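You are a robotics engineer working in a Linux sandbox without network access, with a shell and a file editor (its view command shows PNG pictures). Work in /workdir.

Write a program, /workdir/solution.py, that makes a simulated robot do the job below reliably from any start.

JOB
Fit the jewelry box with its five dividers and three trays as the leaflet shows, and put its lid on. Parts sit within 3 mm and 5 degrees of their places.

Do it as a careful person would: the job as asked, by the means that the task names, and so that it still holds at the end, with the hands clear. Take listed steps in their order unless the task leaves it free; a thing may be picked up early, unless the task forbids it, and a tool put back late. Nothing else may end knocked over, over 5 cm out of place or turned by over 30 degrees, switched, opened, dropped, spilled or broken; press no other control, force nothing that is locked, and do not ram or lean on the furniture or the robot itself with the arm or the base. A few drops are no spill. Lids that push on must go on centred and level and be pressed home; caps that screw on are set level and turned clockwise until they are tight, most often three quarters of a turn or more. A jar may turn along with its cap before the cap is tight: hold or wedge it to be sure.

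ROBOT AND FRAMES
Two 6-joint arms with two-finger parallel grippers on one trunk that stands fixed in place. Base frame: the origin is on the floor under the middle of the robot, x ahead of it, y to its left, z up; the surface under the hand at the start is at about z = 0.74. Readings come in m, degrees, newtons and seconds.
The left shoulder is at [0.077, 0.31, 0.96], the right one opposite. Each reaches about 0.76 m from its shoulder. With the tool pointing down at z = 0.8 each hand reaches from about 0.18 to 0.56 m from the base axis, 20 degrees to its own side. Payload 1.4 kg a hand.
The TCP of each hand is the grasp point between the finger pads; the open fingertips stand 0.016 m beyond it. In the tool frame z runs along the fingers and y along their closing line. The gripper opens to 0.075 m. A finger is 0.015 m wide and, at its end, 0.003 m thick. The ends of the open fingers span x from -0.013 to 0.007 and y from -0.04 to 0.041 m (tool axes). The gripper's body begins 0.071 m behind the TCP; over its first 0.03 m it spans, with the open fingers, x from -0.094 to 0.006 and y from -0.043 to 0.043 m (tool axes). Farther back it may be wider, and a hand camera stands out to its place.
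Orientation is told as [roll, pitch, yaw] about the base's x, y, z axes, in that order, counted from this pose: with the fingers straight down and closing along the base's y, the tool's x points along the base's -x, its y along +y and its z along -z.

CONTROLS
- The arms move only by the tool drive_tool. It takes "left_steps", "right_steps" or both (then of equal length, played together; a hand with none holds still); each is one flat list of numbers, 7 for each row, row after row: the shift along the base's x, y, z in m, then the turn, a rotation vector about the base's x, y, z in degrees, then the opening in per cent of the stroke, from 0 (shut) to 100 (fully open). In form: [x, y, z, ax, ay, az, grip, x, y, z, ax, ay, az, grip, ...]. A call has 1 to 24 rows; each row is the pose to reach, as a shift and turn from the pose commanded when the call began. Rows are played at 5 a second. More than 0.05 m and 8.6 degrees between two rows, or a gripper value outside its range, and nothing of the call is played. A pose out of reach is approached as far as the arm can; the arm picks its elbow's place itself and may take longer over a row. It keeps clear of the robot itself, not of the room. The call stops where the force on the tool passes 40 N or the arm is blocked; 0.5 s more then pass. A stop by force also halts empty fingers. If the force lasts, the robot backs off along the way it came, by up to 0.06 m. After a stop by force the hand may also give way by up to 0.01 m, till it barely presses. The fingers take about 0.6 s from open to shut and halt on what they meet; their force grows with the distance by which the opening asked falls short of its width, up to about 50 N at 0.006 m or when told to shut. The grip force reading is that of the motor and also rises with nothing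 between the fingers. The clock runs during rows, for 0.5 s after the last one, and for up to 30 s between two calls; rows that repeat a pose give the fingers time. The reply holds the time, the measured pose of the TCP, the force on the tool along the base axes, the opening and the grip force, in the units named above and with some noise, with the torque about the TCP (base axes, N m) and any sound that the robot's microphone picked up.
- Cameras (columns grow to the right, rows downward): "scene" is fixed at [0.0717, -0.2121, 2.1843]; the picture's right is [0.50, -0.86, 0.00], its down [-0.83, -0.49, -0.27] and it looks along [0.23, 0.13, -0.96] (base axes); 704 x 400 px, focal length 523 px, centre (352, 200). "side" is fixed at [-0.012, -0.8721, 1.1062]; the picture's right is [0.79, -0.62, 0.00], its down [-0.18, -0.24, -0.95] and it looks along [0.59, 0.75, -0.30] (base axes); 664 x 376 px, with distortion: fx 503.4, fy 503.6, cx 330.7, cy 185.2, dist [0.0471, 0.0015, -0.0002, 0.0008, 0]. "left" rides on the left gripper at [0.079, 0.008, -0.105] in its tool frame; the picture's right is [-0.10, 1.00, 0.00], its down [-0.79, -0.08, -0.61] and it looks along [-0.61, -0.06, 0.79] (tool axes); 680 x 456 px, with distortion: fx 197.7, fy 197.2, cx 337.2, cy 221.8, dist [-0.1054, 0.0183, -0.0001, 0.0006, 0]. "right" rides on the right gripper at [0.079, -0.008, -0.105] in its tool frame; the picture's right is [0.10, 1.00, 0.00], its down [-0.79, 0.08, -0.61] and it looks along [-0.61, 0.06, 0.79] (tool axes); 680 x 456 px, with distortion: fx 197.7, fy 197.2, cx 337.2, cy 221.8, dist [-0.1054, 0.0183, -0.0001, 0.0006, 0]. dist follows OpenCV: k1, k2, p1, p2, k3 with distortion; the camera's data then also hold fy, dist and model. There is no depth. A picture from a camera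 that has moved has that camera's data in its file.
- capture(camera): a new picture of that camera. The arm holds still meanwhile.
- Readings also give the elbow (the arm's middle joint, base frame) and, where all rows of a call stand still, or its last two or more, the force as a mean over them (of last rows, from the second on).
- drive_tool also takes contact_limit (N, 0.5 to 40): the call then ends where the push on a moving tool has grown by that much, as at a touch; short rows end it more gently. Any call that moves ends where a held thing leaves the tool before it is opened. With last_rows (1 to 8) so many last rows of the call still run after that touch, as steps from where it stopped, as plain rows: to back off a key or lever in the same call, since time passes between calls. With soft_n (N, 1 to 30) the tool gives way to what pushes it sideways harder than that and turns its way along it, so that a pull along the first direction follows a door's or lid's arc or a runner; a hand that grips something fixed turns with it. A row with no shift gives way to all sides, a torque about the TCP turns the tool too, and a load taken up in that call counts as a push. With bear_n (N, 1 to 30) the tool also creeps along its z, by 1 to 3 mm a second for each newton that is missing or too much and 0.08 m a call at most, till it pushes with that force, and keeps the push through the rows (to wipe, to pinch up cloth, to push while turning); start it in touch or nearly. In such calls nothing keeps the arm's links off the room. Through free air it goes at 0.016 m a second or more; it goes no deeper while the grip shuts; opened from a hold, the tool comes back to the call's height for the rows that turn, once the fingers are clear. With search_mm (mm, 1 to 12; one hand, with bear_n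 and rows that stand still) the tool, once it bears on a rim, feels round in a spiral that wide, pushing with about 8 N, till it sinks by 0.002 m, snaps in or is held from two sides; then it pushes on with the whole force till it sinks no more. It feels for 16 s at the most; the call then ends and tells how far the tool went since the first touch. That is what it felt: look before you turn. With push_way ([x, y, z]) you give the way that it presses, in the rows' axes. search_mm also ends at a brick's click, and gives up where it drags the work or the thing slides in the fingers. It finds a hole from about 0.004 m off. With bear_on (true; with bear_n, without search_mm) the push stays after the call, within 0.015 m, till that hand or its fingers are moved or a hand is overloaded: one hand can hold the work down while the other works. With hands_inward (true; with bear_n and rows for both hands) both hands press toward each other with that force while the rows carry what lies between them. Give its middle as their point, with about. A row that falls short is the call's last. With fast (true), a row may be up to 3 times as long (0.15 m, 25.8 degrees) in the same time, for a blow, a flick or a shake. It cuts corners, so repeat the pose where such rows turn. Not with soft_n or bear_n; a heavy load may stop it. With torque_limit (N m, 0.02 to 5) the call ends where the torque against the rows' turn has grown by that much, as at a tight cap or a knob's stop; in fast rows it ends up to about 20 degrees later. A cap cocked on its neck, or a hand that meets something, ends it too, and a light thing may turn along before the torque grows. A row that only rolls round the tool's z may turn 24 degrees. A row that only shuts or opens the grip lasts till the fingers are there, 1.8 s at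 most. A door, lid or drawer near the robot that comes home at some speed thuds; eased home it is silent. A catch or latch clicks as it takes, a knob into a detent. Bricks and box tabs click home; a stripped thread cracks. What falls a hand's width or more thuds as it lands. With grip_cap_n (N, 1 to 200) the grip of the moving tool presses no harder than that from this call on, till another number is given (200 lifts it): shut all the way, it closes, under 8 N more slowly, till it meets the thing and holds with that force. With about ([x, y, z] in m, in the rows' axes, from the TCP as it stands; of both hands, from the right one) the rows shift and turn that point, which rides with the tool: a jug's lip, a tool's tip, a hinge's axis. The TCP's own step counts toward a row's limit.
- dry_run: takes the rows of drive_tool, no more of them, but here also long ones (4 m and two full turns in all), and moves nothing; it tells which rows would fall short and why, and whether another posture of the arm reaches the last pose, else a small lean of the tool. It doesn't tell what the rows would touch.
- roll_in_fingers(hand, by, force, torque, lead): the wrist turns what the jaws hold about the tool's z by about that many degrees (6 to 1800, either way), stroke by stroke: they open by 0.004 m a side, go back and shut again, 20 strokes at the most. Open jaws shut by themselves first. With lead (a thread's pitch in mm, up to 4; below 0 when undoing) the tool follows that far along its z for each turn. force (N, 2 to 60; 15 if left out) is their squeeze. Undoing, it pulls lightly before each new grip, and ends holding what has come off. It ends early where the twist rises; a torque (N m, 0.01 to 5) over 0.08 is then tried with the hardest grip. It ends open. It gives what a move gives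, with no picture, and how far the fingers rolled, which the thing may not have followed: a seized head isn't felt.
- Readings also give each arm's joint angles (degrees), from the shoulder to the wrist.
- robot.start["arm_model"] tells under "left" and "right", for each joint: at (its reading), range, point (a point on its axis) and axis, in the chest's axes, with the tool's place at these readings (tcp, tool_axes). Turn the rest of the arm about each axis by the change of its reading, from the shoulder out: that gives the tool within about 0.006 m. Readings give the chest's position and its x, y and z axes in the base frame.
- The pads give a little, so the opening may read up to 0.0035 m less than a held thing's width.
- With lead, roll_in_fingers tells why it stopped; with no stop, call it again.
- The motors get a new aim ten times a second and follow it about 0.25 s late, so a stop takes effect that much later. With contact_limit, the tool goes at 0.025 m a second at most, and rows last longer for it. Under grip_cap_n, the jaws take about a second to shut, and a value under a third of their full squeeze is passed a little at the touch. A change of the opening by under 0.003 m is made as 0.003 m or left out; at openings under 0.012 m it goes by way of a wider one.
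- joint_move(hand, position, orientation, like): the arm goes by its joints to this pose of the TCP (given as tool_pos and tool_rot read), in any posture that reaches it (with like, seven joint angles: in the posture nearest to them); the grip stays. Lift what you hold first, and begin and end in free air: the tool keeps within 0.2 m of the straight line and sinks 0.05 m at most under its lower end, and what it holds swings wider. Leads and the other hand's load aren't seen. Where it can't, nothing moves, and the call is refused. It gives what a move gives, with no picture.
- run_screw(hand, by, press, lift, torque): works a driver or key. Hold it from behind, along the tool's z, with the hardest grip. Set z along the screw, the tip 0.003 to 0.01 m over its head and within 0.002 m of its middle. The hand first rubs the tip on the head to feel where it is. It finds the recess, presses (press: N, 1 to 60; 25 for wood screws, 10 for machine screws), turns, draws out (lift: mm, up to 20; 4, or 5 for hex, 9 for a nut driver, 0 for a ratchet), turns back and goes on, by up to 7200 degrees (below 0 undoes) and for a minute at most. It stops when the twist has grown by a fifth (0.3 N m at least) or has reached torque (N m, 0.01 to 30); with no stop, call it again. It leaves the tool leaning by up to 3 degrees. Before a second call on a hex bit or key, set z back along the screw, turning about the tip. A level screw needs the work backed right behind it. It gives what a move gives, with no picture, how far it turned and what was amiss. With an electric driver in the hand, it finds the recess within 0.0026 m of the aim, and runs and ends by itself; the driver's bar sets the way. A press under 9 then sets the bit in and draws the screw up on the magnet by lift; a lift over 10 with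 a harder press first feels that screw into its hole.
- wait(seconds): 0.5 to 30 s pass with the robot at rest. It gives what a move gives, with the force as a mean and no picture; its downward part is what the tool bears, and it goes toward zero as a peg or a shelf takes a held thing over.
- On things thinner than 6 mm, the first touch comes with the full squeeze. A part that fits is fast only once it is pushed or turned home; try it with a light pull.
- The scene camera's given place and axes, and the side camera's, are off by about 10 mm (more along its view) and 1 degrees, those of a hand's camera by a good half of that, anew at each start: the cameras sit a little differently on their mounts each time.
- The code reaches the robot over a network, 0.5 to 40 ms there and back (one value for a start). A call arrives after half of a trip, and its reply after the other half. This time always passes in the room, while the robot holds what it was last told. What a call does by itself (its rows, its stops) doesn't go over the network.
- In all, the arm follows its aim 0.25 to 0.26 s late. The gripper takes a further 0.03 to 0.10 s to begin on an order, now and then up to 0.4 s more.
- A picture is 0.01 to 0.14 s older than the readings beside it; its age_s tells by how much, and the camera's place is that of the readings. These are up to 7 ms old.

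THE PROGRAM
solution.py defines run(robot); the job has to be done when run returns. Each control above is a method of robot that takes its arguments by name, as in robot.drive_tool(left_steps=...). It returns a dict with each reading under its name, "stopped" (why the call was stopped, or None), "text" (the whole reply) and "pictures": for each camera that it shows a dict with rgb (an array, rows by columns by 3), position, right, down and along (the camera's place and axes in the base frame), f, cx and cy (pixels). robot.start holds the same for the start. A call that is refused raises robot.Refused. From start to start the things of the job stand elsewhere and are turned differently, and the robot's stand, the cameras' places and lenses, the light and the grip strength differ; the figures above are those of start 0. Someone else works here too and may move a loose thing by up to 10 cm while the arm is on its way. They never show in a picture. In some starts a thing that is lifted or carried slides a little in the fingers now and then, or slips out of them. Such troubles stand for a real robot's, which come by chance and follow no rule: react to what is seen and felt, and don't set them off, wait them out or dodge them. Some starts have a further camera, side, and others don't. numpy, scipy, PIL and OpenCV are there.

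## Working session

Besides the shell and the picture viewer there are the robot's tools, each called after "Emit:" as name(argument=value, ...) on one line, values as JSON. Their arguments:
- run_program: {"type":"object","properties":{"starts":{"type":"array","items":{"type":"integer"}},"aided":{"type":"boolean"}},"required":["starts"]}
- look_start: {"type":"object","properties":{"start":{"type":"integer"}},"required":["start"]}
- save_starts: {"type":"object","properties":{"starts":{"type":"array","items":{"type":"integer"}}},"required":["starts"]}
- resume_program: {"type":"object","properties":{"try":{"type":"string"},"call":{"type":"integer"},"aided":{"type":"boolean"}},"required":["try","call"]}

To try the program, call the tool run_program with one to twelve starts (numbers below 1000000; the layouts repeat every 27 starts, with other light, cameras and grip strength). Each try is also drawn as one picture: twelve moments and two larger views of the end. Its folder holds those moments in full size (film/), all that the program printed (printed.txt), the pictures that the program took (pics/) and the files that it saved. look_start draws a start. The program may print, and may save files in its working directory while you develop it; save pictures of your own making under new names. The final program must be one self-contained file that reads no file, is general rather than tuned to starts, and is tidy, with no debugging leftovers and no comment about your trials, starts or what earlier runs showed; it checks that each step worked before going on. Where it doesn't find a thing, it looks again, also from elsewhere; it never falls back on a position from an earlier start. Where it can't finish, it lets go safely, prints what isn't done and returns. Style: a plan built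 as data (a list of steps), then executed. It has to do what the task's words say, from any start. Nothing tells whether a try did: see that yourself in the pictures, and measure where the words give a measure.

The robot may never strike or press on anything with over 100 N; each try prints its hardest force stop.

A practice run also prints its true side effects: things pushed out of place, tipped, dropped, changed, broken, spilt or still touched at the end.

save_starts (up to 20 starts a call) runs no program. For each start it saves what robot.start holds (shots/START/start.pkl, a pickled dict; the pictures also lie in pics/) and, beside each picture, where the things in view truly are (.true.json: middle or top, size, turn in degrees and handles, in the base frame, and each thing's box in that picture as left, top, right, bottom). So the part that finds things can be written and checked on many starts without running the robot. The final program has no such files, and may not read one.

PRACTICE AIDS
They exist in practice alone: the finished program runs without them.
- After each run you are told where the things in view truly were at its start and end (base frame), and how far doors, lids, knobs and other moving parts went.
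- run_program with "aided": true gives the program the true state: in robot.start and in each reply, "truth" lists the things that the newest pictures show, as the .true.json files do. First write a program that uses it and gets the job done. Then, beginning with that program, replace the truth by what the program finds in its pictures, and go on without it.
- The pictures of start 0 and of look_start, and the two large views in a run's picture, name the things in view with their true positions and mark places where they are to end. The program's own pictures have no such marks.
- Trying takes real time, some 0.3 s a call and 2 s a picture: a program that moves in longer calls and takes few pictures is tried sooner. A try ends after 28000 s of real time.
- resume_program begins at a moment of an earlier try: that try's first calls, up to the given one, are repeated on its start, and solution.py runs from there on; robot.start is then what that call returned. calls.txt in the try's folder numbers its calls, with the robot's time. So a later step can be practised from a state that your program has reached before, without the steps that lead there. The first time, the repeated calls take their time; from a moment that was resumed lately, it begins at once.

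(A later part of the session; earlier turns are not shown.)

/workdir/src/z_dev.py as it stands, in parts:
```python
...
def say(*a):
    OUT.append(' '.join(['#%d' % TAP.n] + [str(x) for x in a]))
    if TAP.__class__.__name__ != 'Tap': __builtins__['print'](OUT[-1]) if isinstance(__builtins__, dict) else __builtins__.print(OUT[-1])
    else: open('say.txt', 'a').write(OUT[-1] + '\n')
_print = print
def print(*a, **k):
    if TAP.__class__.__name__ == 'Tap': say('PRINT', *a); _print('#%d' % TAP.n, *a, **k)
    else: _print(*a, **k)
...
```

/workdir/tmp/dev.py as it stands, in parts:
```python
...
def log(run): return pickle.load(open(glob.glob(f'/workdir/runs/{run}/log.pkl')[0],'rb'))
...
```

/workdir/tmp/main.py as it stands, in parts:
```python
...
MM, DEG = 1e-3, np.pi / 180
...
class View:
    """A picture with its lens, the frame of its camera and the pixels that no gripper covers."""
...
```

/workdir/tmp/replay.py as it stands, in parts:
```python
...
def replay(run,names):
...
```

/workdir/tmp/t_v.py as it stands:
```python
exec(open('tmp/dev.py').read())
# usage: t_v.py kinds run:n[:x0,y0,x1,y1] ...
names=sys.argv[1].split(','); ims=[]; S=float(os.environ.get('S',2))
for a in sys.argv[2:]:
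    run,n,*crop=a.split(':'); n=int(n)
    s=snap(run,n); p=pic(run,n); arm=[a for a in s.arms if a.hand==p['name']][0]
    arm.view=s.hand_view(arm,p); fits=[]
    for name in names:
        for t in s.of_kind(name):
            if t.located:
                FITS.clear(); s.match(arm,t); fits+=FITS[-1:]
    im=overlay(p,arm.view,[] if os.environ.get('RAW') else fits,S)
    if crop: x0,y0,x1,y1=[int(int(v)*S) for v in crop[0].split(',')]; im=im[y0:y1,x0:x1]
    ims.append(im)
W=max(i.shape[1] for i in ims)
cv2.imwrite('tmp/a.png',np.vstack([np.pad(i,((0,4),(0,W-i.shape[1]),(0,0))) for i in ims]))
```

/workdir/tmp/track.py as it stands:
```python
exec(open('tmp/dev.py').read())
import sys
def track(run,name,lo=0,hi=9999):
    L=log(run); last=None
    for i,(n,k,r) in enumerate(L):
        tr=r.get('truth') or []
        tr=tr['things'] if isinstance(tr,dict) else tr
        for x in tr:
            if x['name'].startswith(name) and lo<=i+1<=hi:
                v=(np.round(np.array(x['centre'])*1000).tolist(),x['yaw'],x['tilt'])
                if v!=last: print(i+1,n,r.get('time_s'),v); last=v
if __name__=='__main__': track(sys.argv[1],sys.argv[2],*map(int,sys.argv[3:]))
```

```bash
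cd /workdir && cat > tmp/rp2.py <<'E'
import os
src=open('tmp/replay.py').read()
head,tail=src.split("import re\n",1)
exec(head); import re
_vi=View.__init__; A_=float(os.environ.get('A',0))
def vi(s,p,c):
    _vi(s,p,c)
    L=(p["rgb"].astype(np.float32)/255)**2.2
    s.light=cv2.GaussianBlur(L/(1-A_*L),(0,0),0.6)
View.__init__=vi
exec(tail)
E
for A in 0 0.6; do (A=$A python tmp/rp2.py lid 020_start{1,4,8,10,13,22,25} > tmp/r$A.txt 2>&1 &) ; done; sleep 100; while pgrep -f rp2.py >/dev/null; do sleep 3; done; cat tmp/r0.txt tmp/r0.6.txt
```

```text
020_start1 690 lid right 9 mean [ 0.5 -0.   0.4] max [1.4 1.5 0.9] last [ 0.4 -0.4  0.7] 
020_start4 766 lid left 9 mean [-0.6 -0.5  0.4] max [1.6 0.9 0.9] last [-0.3 -0.7  0.7] 
020_start8 825 lid left 15 mean [-1.   0.5  0.1] max [1.9 1.3 0.7] last [-0.9  0.3 -0.1] 
020_start10 713 lid right 9 mean [0.6 0.4 0.6] max [1.9 0.8 0.9] last [-0.7  0.7  0.7] 
020_start13 928 lid left 6 mean [-1.  -0.1  0.5] max [1.3 0.4 0.8] last [-0.9 -0.4  0.3] 
020_start22 708 lid right 6 mean [-0.4 -0.7  1.5] max [1.1 1.7 1.9] last [-0.2 -0.2  1.6] 
020_start25 803 lid left 25 mean [2.3 1.4 2.3] max [3.7 2.6 3.3] last [3.4 1.8 2.8] 
020_start25 1020 lid left 6 mean [ 0.1 -0.8  1. ] max [0.5 1.4 1.4] last [ 0.4 -0.6  1.1] 
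rms 1.50 1.02 1.42 mean [0.5 0.4 1. ] n 85
020_start1 690 lid right 9 mean [ 1.   0.1 -0. ] max [1.8 1.6 0.5] last [ 1.  -0.2  0.3] 
020_start4 766 lid left 9 mean [-0.7 -0.5  0.4] max [1.7 0.9 0.8] last [-0.3 -0.8  0.6] 
020_start8 825 lid left 15 mean [-1.7  0.7 -0.3] max [2.7 1.5 0.8] last [-1.8  0.5 -0.6] 
020_start10 713 lid right 9 mean [ 1.7  0.6 -0.6] max [2.9 1.  0.9] last [ 0.5  1.  -0.6] 
020_start13 928 lid left 6 mean [-1.5 -0.2  0.1] max [1.9 0.5 0.6] last [-1.6 -0.5 -0.2] 
020_start22 708 lid right 6 mean [-0.1 -0.6  1.2] max [0.7 1.6 1.6] last [ 0.2 -0.1  1.3] 
020_start25 803 lid left 25 mean [-0.1 -0.4  1.1] max [1.2 1.4 2.1] last [0.9 0.3 1.6] 
020_start25 1020 lid left 6 mean [-0.9 -0.7  0.2] max [1.8 1.9 1.2] last [-1.1 -0.3  0.2] 
rms 1.24 0.75 0.80 mean [-0.3 -0.1  0.3] n 85
```

```bash
cd /workdir && cat > tmp/sel.sh <<'E'
#!/bin/bash
awk -F'#' -v lo=$2 -v hi=$3 '{split($2,a," "); if (a[1]>=lo && a[1]<=hi) print "#"$2}' /workdir/runs/$1/say.txt | cut -c1-${4:-230}
E
chmod +x tmp/sel.sh; tmp/sel.sh 020_start22 416 430; python tmp/track.py 020_start22 red 0 440; echo; tmp/sel.sh 020_start25 530 543;  python tmp/track.py 020_start25 red 0 545; echo; tmp/sel.sh 020_start25 25 66; echo; tmp/sel.sh 020_start1 178 228
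```

```text
#417 watch R:box 0.74/549/s0>0.74/549/s0 L:box 0.86/470/s1 L:short 1.00/67/s0 R:short - rel [-0.2  0.   0.2  0.  -0.   0.1] ERR [-0.1 -0.6 -0. ]
#417 truth [('long ', -0.5, 21.4, 22.0, 0), ('long ', 0.2, -20.4, 22.0, 0), ('short', 44.9, 0.3, 22.0, 0), ('short', 0.0, 0.0, 22.0, 0), ('short', -45.1, 0.6, 22.0, 0)]
#417 ==== put_in ('red', -59.5, 0, 0, (3, 0)) t=394 real=456
#417 approach red right pitch 15 roll 0 w 6.0 cost 0.4 [ 304.3 -296.1  745. ] 48
#419 look R:red 0.92/534/s8
#420 look R:red 0.91/540/s0
#422 look R:red 0.16/462/s1>0.98/346/s18
#423 look R:redX0.08/295/s1>0.69/230/s41
#423 PRINT put the red tray on the left: the red is not where it was
#427 survey box(320,95,-101) board(536,452,90) board(545,-174,89) red(285,-215,48) green(473,-22,92) blue(465,-177,90) lid(702,-215,150)
#427 ==== put_in ('red', -59.5, 0, 0, (3, 0)) t=413 real=483
#427 approach red right pitch 15 roll -4 w 6.0 cost 0.6 [ 285. -215.  745.] 48
#429 look R:red 0.96/475/s1
1 drive_tool 2.1 ([299.0, -308.0, 749.0], 48.0, 0)
421 drive_tool 402.7 ([291.0, -276.0, 749.0], 48.0, 0)
422 capture None ([290.0, -272.0, 749.0], 48.0, 0)
423 capture None ([277.0, -218.0, 749.0], 48.0, 0)

#534 watch R:box 0.84/532/s0 L:box 0.90/478/s6 L:short 1.00/68/s0 R:short - rel [-0.1 -0.5  0.3 -0.   0.3 -0.1] ERR [-0.2 -0.2  0.1]
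#534 truth [('long ', -0.2, 20.4, 22.0, 0), ('long ', -0.7, -20.6, 22.0, 0), ('short', 43.9, 0.1, 22.0, 0), ('short', 0.0, 0.0, 22.0, 0), ('short', -44.9, -0.3, 22.0, 0)]
#534 ==== put_in ('red', -59.5, 0, 0, (3, 0)) t=479 real=549
#534 approach red right pitch 25 roll 0 w 6.0 cost 1.0 [ 368.9 -319.8  745. ] 82
#536 look R:redX0.07/445/s7>0.19/355/s25 R:blue 1.00/50/s1
#536 PRINT put the red tray on the left: the red is not where it was
#539 survey box(345,118,-102) board(591,383,90) board(553,-227,86) red(315,-240,91) green(360,-43,85) blue(452,-187,72) lid(705,-272,28)
#539 ==== put_in ('red', -59.5, 0, 0, (3, 0)) t=494 real=566
#539 approach red left pitch 25 roll 0 w 6.0 cost 1.0 [ 314.9 -240.1  745. ] 91
#542 look L:red 0.82/419/s2 L:blue 0.98/409/s2
#542 approach red right pitch 25 roll 0 w 6.0 cost 1.0 [ 315.  -240.8  744.4] 91
1 drive_tool 5.1 ([368.0, -313.0, 756.0], -96.0, 7)
535 drive_tool 484.4 ([315.0, -235.0, 749.0], -89.0, 0)

#26 look L:box 0.88/332/s2
#27 gripped w 10.8 miss [ 0.3  1.1  0.7 -0.3 -0.2  0. ] err [ 4.3  0.3 -2.5  1.   0.9 -1.1]
#33 look L:box 0.94/351/s1
#33 box at [342.4 118.7 740.1] -103
#33 ==== put_in ('long', 0, 20.5, 0) t=66 real=74
#33 approach long left pitch 0 roll -9 w 6.0 cost 2.2 [615.9 379.1 749. ] 91
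#35 look L:long 0.98/278/s3 L:long 0.93/293/s3 L:short 0.93/227/s1 L:short 0.97/219/s0 L:short 0.92/167/s0
#37 look L:long 0.95/277/s2 L:long 0.94/280/s0 L:short 0.94/204/s2 L:short 0.99/165/s0 L:short 0.96/156/s0
#48 look L:long 0.86/120/s4 L:long 1.00/174/s1 L:short 0.98/181/s1 L:short 0.99/147/s0 L:short 0.97/98/s0
#48 PRINT fit the far long divider: the fingers did not get round the long
#51 survey box(342,119,-102) board(593,380,90) board(553,-228,87) long(666,382,91) long(618,382,91) short(472,380,90) short(520,382,90) short(570,380,91) red(370,-323,82) green(362,-45,86) blue(452,-190,72) lid(705,-272,28)
#51 ==== put_in ('long', 0, 20.5, 0) t=89 real=98
#51 approach long left pitch 0 roll -9 w 6.0 cost 2.2 [617.7 382.3 749. ] 91
#53 look L:long 1.00/275/s0 L:long 0.94/270/s0 L:short 0.95/209/s0 L:short 0.99/176/s1 L:short 0.93/136/s1
#55 look L:long 0.96/277/s1 L:long 0.94/274/s0 L:short 0.91/201/s0 L:short 0.99/157/s0 L:short 0.97/143/s0
#65 look L:long 0.90/210/s3 L:long 0.96/228/s0 L:short 0.95/211/s0 L:short 0.99/157/s0 L:short 0.91/111/s0
#66 gripped w 5.3 miss [-1.   1.1  0.3 -0.2  0.3 -0.1] err [ 1.6 -4.8 -3.5  0.   1.6 -0.4]

#178 look L:short 1.00/72/s3 L:short 0.99/157/s2 L:short 0.96/123/s1
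#180 look L:short 1.00/70/s1 L:short 0.99/157/s3 L:short 0.92/113/s1
#191 look L:short 0.95/83/s1 L:short 0.99/165/s0 L:short 0.97/103/s0
#192 gripped w 5.4 miss [-0.9  0.1  1.8  0.1 -0.3  0. ] err [-0.4  1.6 -1.8  0.3  2.  -1.5]
#194 !! stopped in row 4 (left hand): the held thing left the tool; the commanded pose is now the measured one []
#194 PRINT fit the right short divider: the left arm stopped: stopped in row 4 (left hand): the held thing left the tool; the commanded pose is now the measured one
#202 look L:box 0.79/226/s0
#202 examined short True [463.3 398.1 760.9] tilt 26 ['L:short 0.68/70/s2>0.69/70/s1'] ERR [-0.5  1.5  0.7] [([0.457, 0.393, 0.773], 0), ([0.499, 0.393, 0.763], 0), ([0.547, 0.391, 0.763], 0)]
#202 survey box(396,48,-78) board(577,395,88) board(584,-215,88) short(463,398,91) short(552,397,88) short(502,398,88) red(552,-283,35) green(687,12,63) blue(475,-120,48) lid(712,-261,78)
#202 ==== put_in ('short', 45, 0, 90) t=226 real=276
#202 approach short left pitch 5 roll 0 w 6.0 cost 0.1 [463.3 398.1 760.9] 91
#204 look L:shortX0.56/201/s26>0.60/208/s5 L:short 0.99/154/s3 L:short 0.99/134/s1
#204 PRINT fit the right short divider: the short is not where it was
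#207 survey box(396,48,-78) board(576,394,88) board(585,-218,88) short(468,401,90) short(551,395,88) short(503,397,88) red(553,-285,36) green(690,10,64) blue(475,-123,48) lid(713,-263,78)
#207 ==== put_in ('short', 45, 0, 90) t=250 real=297
#207 approach short left pitch 5 roll 0 w 6.0 cost 0.1 [467.9 400.7 763.6] 90
#209 look L:short 0.81/85/s3 L:short 0.99/157/s6 L:short 0.98/135/s2
#211 look L:short 0.85/74/s2 L:short 0.99/164/s3 L:short 1.00/135/s1
#221 look L:short 0.75/83/s1 L:short 0.98/164/s0 L:short 0.98/119/s0
#222 gripped w 5.2 miss [ 0.3 -0.8  1.2  0.1 -0.2 -0.3] err [ 0.2 -4.6 -3.6  0.5  3.  -1.5]
#225 look L:short 0.91/28/s1
#225 hold [-1.4  0.1 -1.5 -0.   1.  -0.7] w 5.2
#227 look R:box 0.86/426/s0
```

```bash
cd /workdir && python tmp/track.py 020_start1 "short divider" 186 226 | awk 'NR<=40' ; cat > tmp/calls.py <<'E'
exec(open('tmp/dev.py').read())
L=log(sys.argv[1])
for n in range(int(sys.argv[2]),int(sys.argv[3])+1):
    name,k,r=L[n-1]
    if name=='drive_tool':
        h='right' if 'right_steps' in k else 'left'; rows=np.reshape(k[h+'_steps'],(-1,7))
        _print(n,h[0],len(rows),rows[-1,:3]/MM,rows[-1,3:],'pos',np.array(r[h+'_tool_pos'])/MM,'F',r[h+'_force'],'w %.1f'%(r[h+'_gripper_width']/MM),r['stopped'] or '')
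    else: _print(n,k)
E
python tmp/calls.py 020_start1 190 196; python tmp/calls.py 020_start25 36 49;  RAW=1 S=1.4 python tmp/t_v.py short 020_start1:202 020_start1:204; cp tmp/a.png tmp/b.png; S=1.4 python tmp/t_v.py long 020_start25:48 020_start25:65; python -c "
import cv2,numpy as np
cv2.imwrite('/workdir/tmp/a.png',np.hstack([cv2.imread('/workdir/tmp/b.png'),cv2.imread('/workdir/tmp/a.png')]))"
```

```text
186 drive_tool 197.7 ([450.0, 395.0, 763.0], -92.0, 0)
186 drive_tool 197.7 ([498.0, 393.0, 763.0], -92.0, 0)
186 drive_tool 197.7 ([546.0, 391.0, 763.0], -92.0, 0)
187 drive_tool 198.4 ([450.0, 395.0, 763.0], -92.0, 0)
187 drive_tool 198.4 ([498.0, 393.0, 763.0], -92.0, 0)
187 drive_tool 198.4 ([546.0, 391.0, 763.0], -92.0, 0)
188 drive_tool 199.2 ([450.0, 395.0, 763.0], -92.0, 0)
188 drive_tool 199.2 ([498.0, 393.0, 763.0], -92.0, 0)
188 drive_tool 199.2 ([546.0, 391.0, 763.0], -92.0, 0)
189 drive_tool 199.9 ([450.0, 395.0, 763.0], -92.0, 0)
189 drive_tool 199.9 ([498.0, 393.0, 763.0], -92.0, 0)
189 drive_tool 199.9 ([546.0, 391.0, 763.0], -92.0, 0)
190 drive_tool 200.6 ([450.0, 395.0, 763.0], -92.0, 0)
190 drive_tool 200.6 ([498.0, 393.0, 763.0], -92.0, 0)
190 drive_tool 200.6 ([546.0, 391.0, 763.0], -92.0, 0)
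191 capture None ([450.0, 395.0, 763.0], -92.0, 0)
191 capture None ([498.0, 393.0, 763.0], -92.0, 0)
191 capture None ([546.0, 391.0, 763.0], -92.0, 0)
192 drive_tool 202.6 ([451.0, 395.0, 763.0], -92.0, 0)
192 drive_tool 202.6 ([499.0, 393.0, 763.0], -92.0, 0)
192 drive_tool 202.6 ([547.0, 391.0, 763.0], -92.0, 0)
193 drive_tool 204.0 ([453.0, 396.0, 776.0], -92.0, 1)
193 drive_tool 204.0 ([499.0, 393.0, 763.0], -92.0, 0)
193 drive_tool 204.0 ([547.0, 391.0, 763.0], -92.0, 0)
194 drive_tool 205.7 ([457.0, 393.0, 773.0], -92.0, 0)
194 drive_tool 205.7 ([499.0, 393.0, 763.0], -92.0, 0)
194 drive_tool 205.7 ([547.0, 391.0, 763.0], -92.0, 0)
195 drive_tool 206.8 ([457.0, 393.0, 773.0], -92.0, 0)
195 drive_tool 206.8 ([499.0, 393.0, 763.0], -92.0, 0)
195 drive_tool 206.8 ([547.0, 391.0, 763.0], -92.0, 0)
196 drive_tool 208.1 ([457.0, 393.0, 773.0], -92.0, 0)
196 drive_tool 208.1 ([499.0, 393.0, 763.0], -92.0, 0)
196 drive_tool 208.1 ([547.0, 391.0, 763.0], -92.0, 0)
197 drive_tool 209.3 ([457.0, 393.0, 773.0], -92.0, 0)
197 drive_tool 209.3 ([499.0, 393.0, 763.0], -92.0, 0)
197 drive_tool 209.3 ([547.0, 391.0, 763.0], -92.0, 0)
198 drive_tool 212.6 ([457.0, 393.0, 773.0], -92.0, 0)
198 drive_tool 212.6 ([499.0, 393.0, 763.0], -92.0, 0)
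198 drive_tool 212.6 ([547.0, 391.0, 763.0], -92.0, 0)
199 drive_tool 215.5 ([457.0, 393.0, 773.0], -92.0, 0)
190 l 1 [-0.   0.3 -1.5] [-0.   0.  -0.1 32. ] pos [454.4 396.6 778.2] F [-0.1, -0.4, 0.0] w 24.4 
191 {'camera': 'left'}
192 l 3 [0. 0. 0.] [0. 0. 0. 0.] pos [452.5 397.  777.2] F [0.2, 0.8, 2.9] w 5.4 
193 l 4 [ 0.  -0.9 18. ] [0. 0. 0. 0.] pos [455.1 397.2 790.8] F [0.5, 1.0, -1.4] w 5.4 
194 l 4 [ 0.2 -6.1 60.1] [0. 0. 0. 0.] pos [454.4 391.6 849.7] F [1.3, 0.2, -1.6] w 0.0 stopped in row 4 (left hand): the held thing left the tool; the commanded pose is now the measured one
195 l 3 [0. 0. 0.] [ 0.  0.  0. 16.] pos [454.7 391.8 849.7] F [0.8, -0.3, -0.8] w 12.0 
196 l 4 [ 0.   0.  72.1] [ 0.  0.  0. 16.] pos [459.9 392.7 918.8] F [-0.1, 0.5, -1.2] w 12.0 
36 l 4 [ 10.8   9.3 -39.8] [ 1.3 -1.5 -1.4 32. ] pos [606.3 387.3 810.8] F [0.2, -0.5, 0.2] w 23.9 
37 {'camera': 'left'}
38 l 1 [ 1.9  1.3 -3.7] [ 0.3 -0.3 -0.1 32. ] pos [609.7 388.8 806.6] F [0.9, -0.9, 0.8] w 23.9 
39 l 1 [ 0.5  1.1 -4. ] [ 0.2 -0.1  0.1 32. ] pos [610.7 390.8 803.3] F [-0.4, 0.4, 1.8] w 23.9 
40 l 1 [ 0.4  0.4 -4. ] [ 0.2  0.   0.1 32. ] pos [610.7 390.7 799. ] F [-2.5, 0.0, 0.8] w 23.9 
41 l 1 [ 0.6  0.4 -4. ] [-0.  -0.1  0.1 32. ] pos [611.3 392.3 794.9] F [-4.8, -1.0, 0.1] w 23.9 
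42 l 1 [ 0.6 -0.1 -3.9] [-0.  -0.1  0.1 32. ] pos [612.6 392.1 789.6] F [-2.4, -1.1, -0.1] w 23.9 
43 l 1 [ 0.5 -0.1 -4. ] [-0.  -0.   0.1 32. ] pos [613.4 392.  787.9] F [-0.4, 0.2, 0.6] w 23.9 
44 l 1 [ 0.3 -0.  -4. ] [-0.   0.   0.1 32. ] pos [613.3 392.3 782.8] F [-3.3, -0.3, 0.4] w 23.9 
45 l 1 [ 0.6 -0.1 -3.9] [-0.  -0.   0.1 32. ] pos [613.2 392.4 777.9] F [1.3, 0.3, -0.7] w 23.9 
46 l 1 [ 0.6 -0.2 -2.1] [-0.  0.  0. 32.] pos [615.  391.7 777.6] F [-2.3, -0.1, -0.1] w 23.9 
47 l 1 [-0.1  0.1 -1.6] [-0.   0.2  0.1 32. ] pos [619.1 392.8 777. ] F [-2.4, -0.1, -0.3] w 23.9 
48 {'camera': 'left'}
49 l 4 [ 0.   0.  74.3] [ 0.  0.  0. 32.] pos [618.  393.  849.5] F [-1.2, -1.0, -0.1] w 23.9 
```

View /workdir/tmp/a.png

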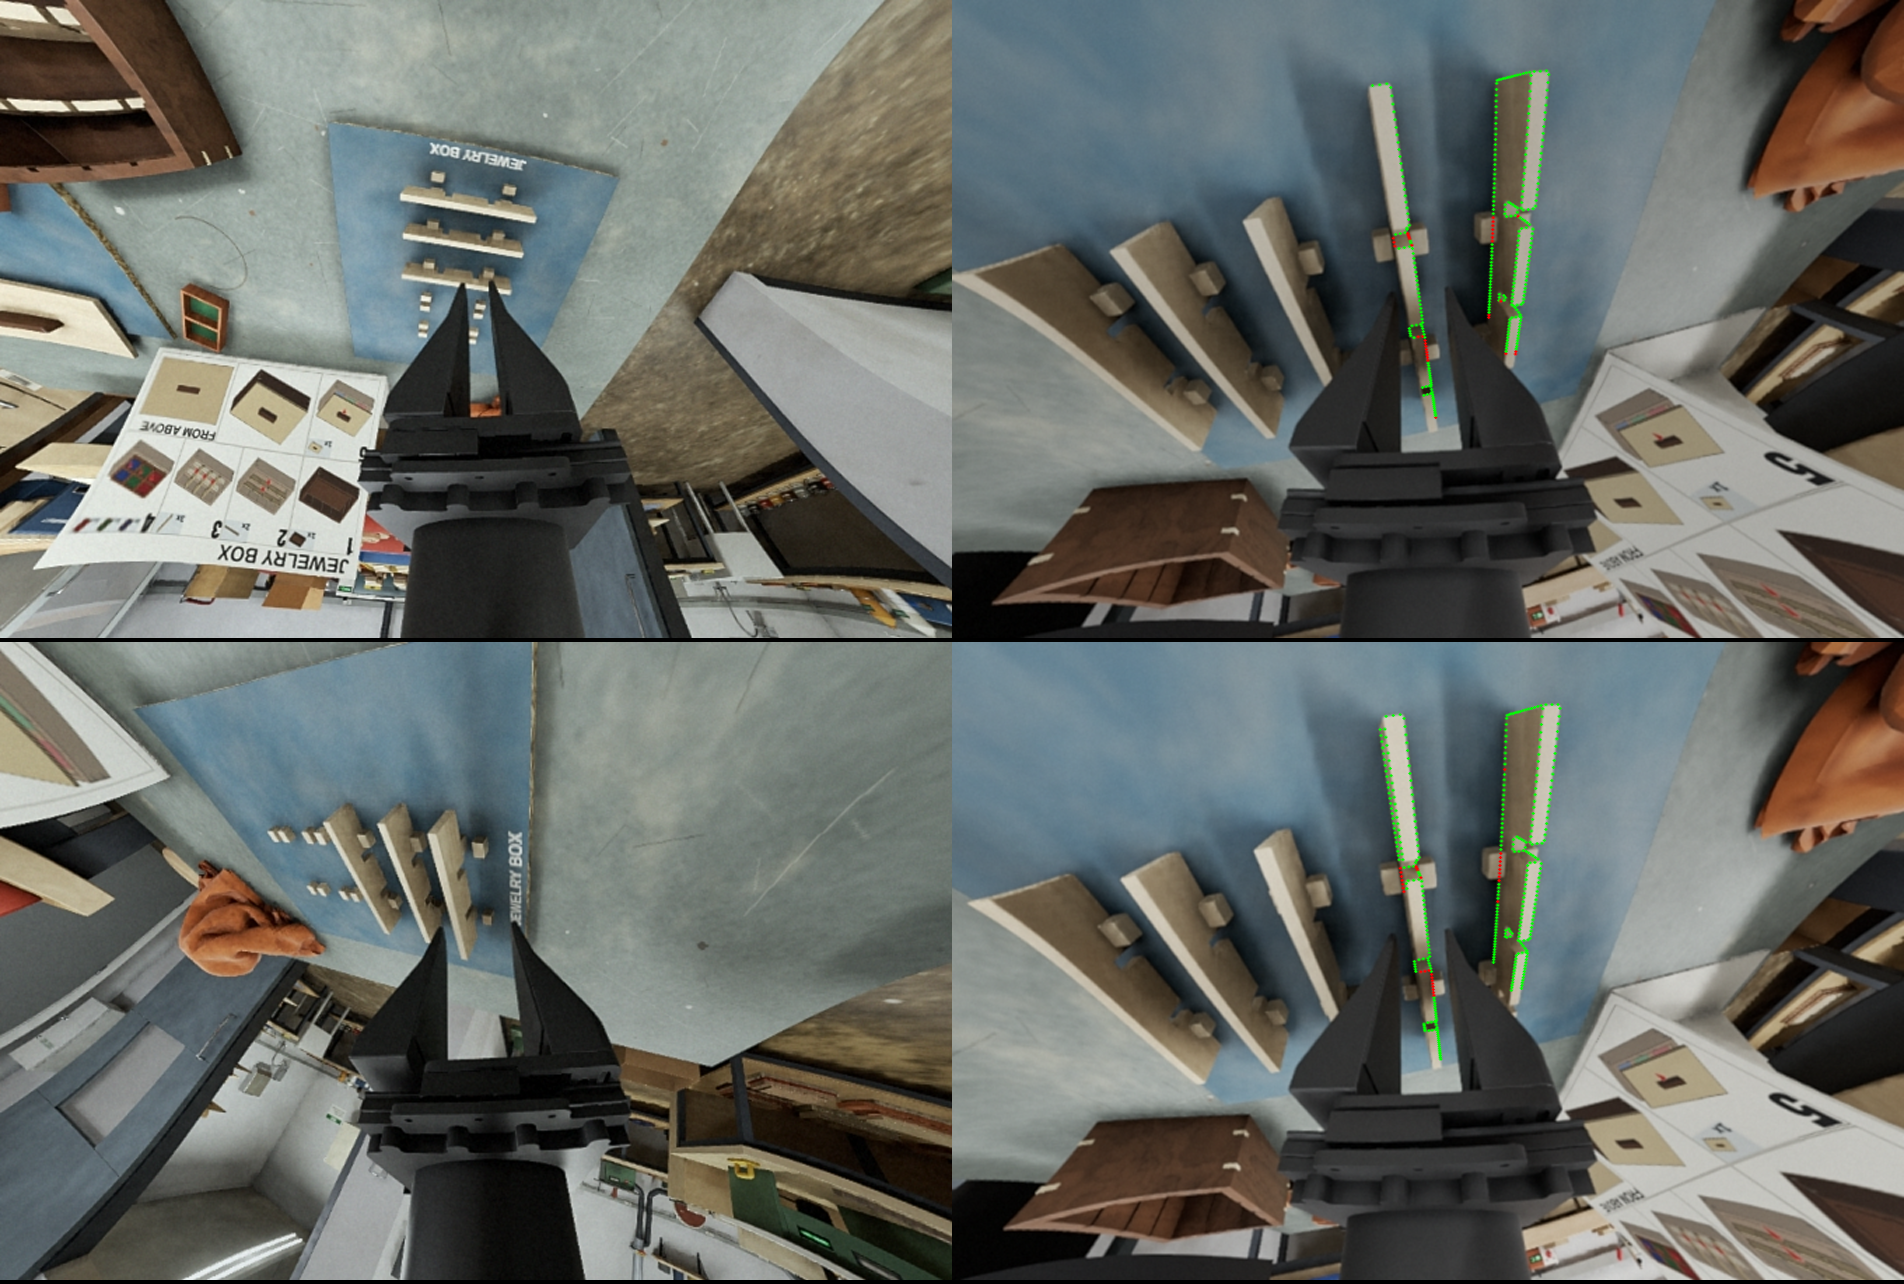

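```bash
cd /workdir && for d in runs/01[2-9]_* runs/020_*; do f=$d/say.txt; [ -f $f ] || f=$d/printed.txt; n=$(grep -c "hold \[" $f); l=$(grep -E "left the tool" $f | grep -v '!!' | sed -E 's/.*#([0-9]+) (PRINT )?([^:]*):.*/\1 \3/' | tr '\n' ';'); big=$(grep "hold \[" $f | python -c "
import sys,re
for l in sys.stdin:
    v=[float(x) for x in re.findall(r'-?\d+\.?\d*',l.split('[')[1].split(']')[0])]
    if max(abs(v[0]),abs(v[2]))>4.5 or abs(v[4])>3: print(l.split()[0],v,end=';')"); echo "$d holds=$n $l $big"; done
```

```text
runs/012_start11 holds=0  
runs/013_start11 holds=0  
runs/014_start0 holds=2  
runs/015_start0 holds=9  #363 [2.7, -0.1, -4.7, -0.6, -0.7, -0.4];
runs/016_start0 holds=4  #118 [-3.8, -0.2, 4.1, -0.4, -7.6, 0.1];#178 [-5.8, -0.9, 7.8, -0.6, -16.9, 0.3];
runs/016_start11 holds=20  
runs/016_start5 holds=19 618 put the lid on; 
runs/017_start0 holds=18  
runs/017_start1 holds=16 <run_path>.Trouble: the right arm stopped: stopped in row 4 (right hand): the held thing left the tool; the commanded pose is now the measured one; 
runs/017_start17 holds=18  
runs/017_start2 holds=20  
runs/017_start22 holds=18  
runs/017_start7 holds=16  
runs/018_start1 holds=22 695 put the green tray in the middle; 
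runs/018_start13 holds=18  
runs/018_start17 holds=24  
runs/018_start2 holds=20  
runs/018_start22 holds=12  
runs/018_start25 holds=19 671 put the lid on; #696 [6.1, -0.1, 4.7, -0.1, 0.9, -0.4];#719 [7.6, -0.3, 7.9, -0.3, 0.7, -0.5];
runs/018_start7 holds=18  #639 [1.1, 0.8, 6.4, -1.2, -8.2, 0.1];
runs/018_start9 holds=18  
runs/019_start1 holds=0  
runs/019_start10 holds=0  
runs/019_start13 holds=0  
runs/019_start15 holds=0  
runs/019_start20 holds=0  
runs/019_start22 holds=0  
runs/019_start25 holds=0  
runs/019_start26 holds=0  
runs/019_start4 holds=0  
runs/019_start8 holds=0  
runs/020_start1 holds=10 194 fit the right short divider;666 put the lid on; 
runs/020_start10 holds=12  
runs/020_start13 holds=11  
runs/020_start15 holds=0  
runs/020_start22 holds=10  
runs/020_start25 holds=10  
runs/020_start4 holds=11  
runs/020_start8 holds=11  
```

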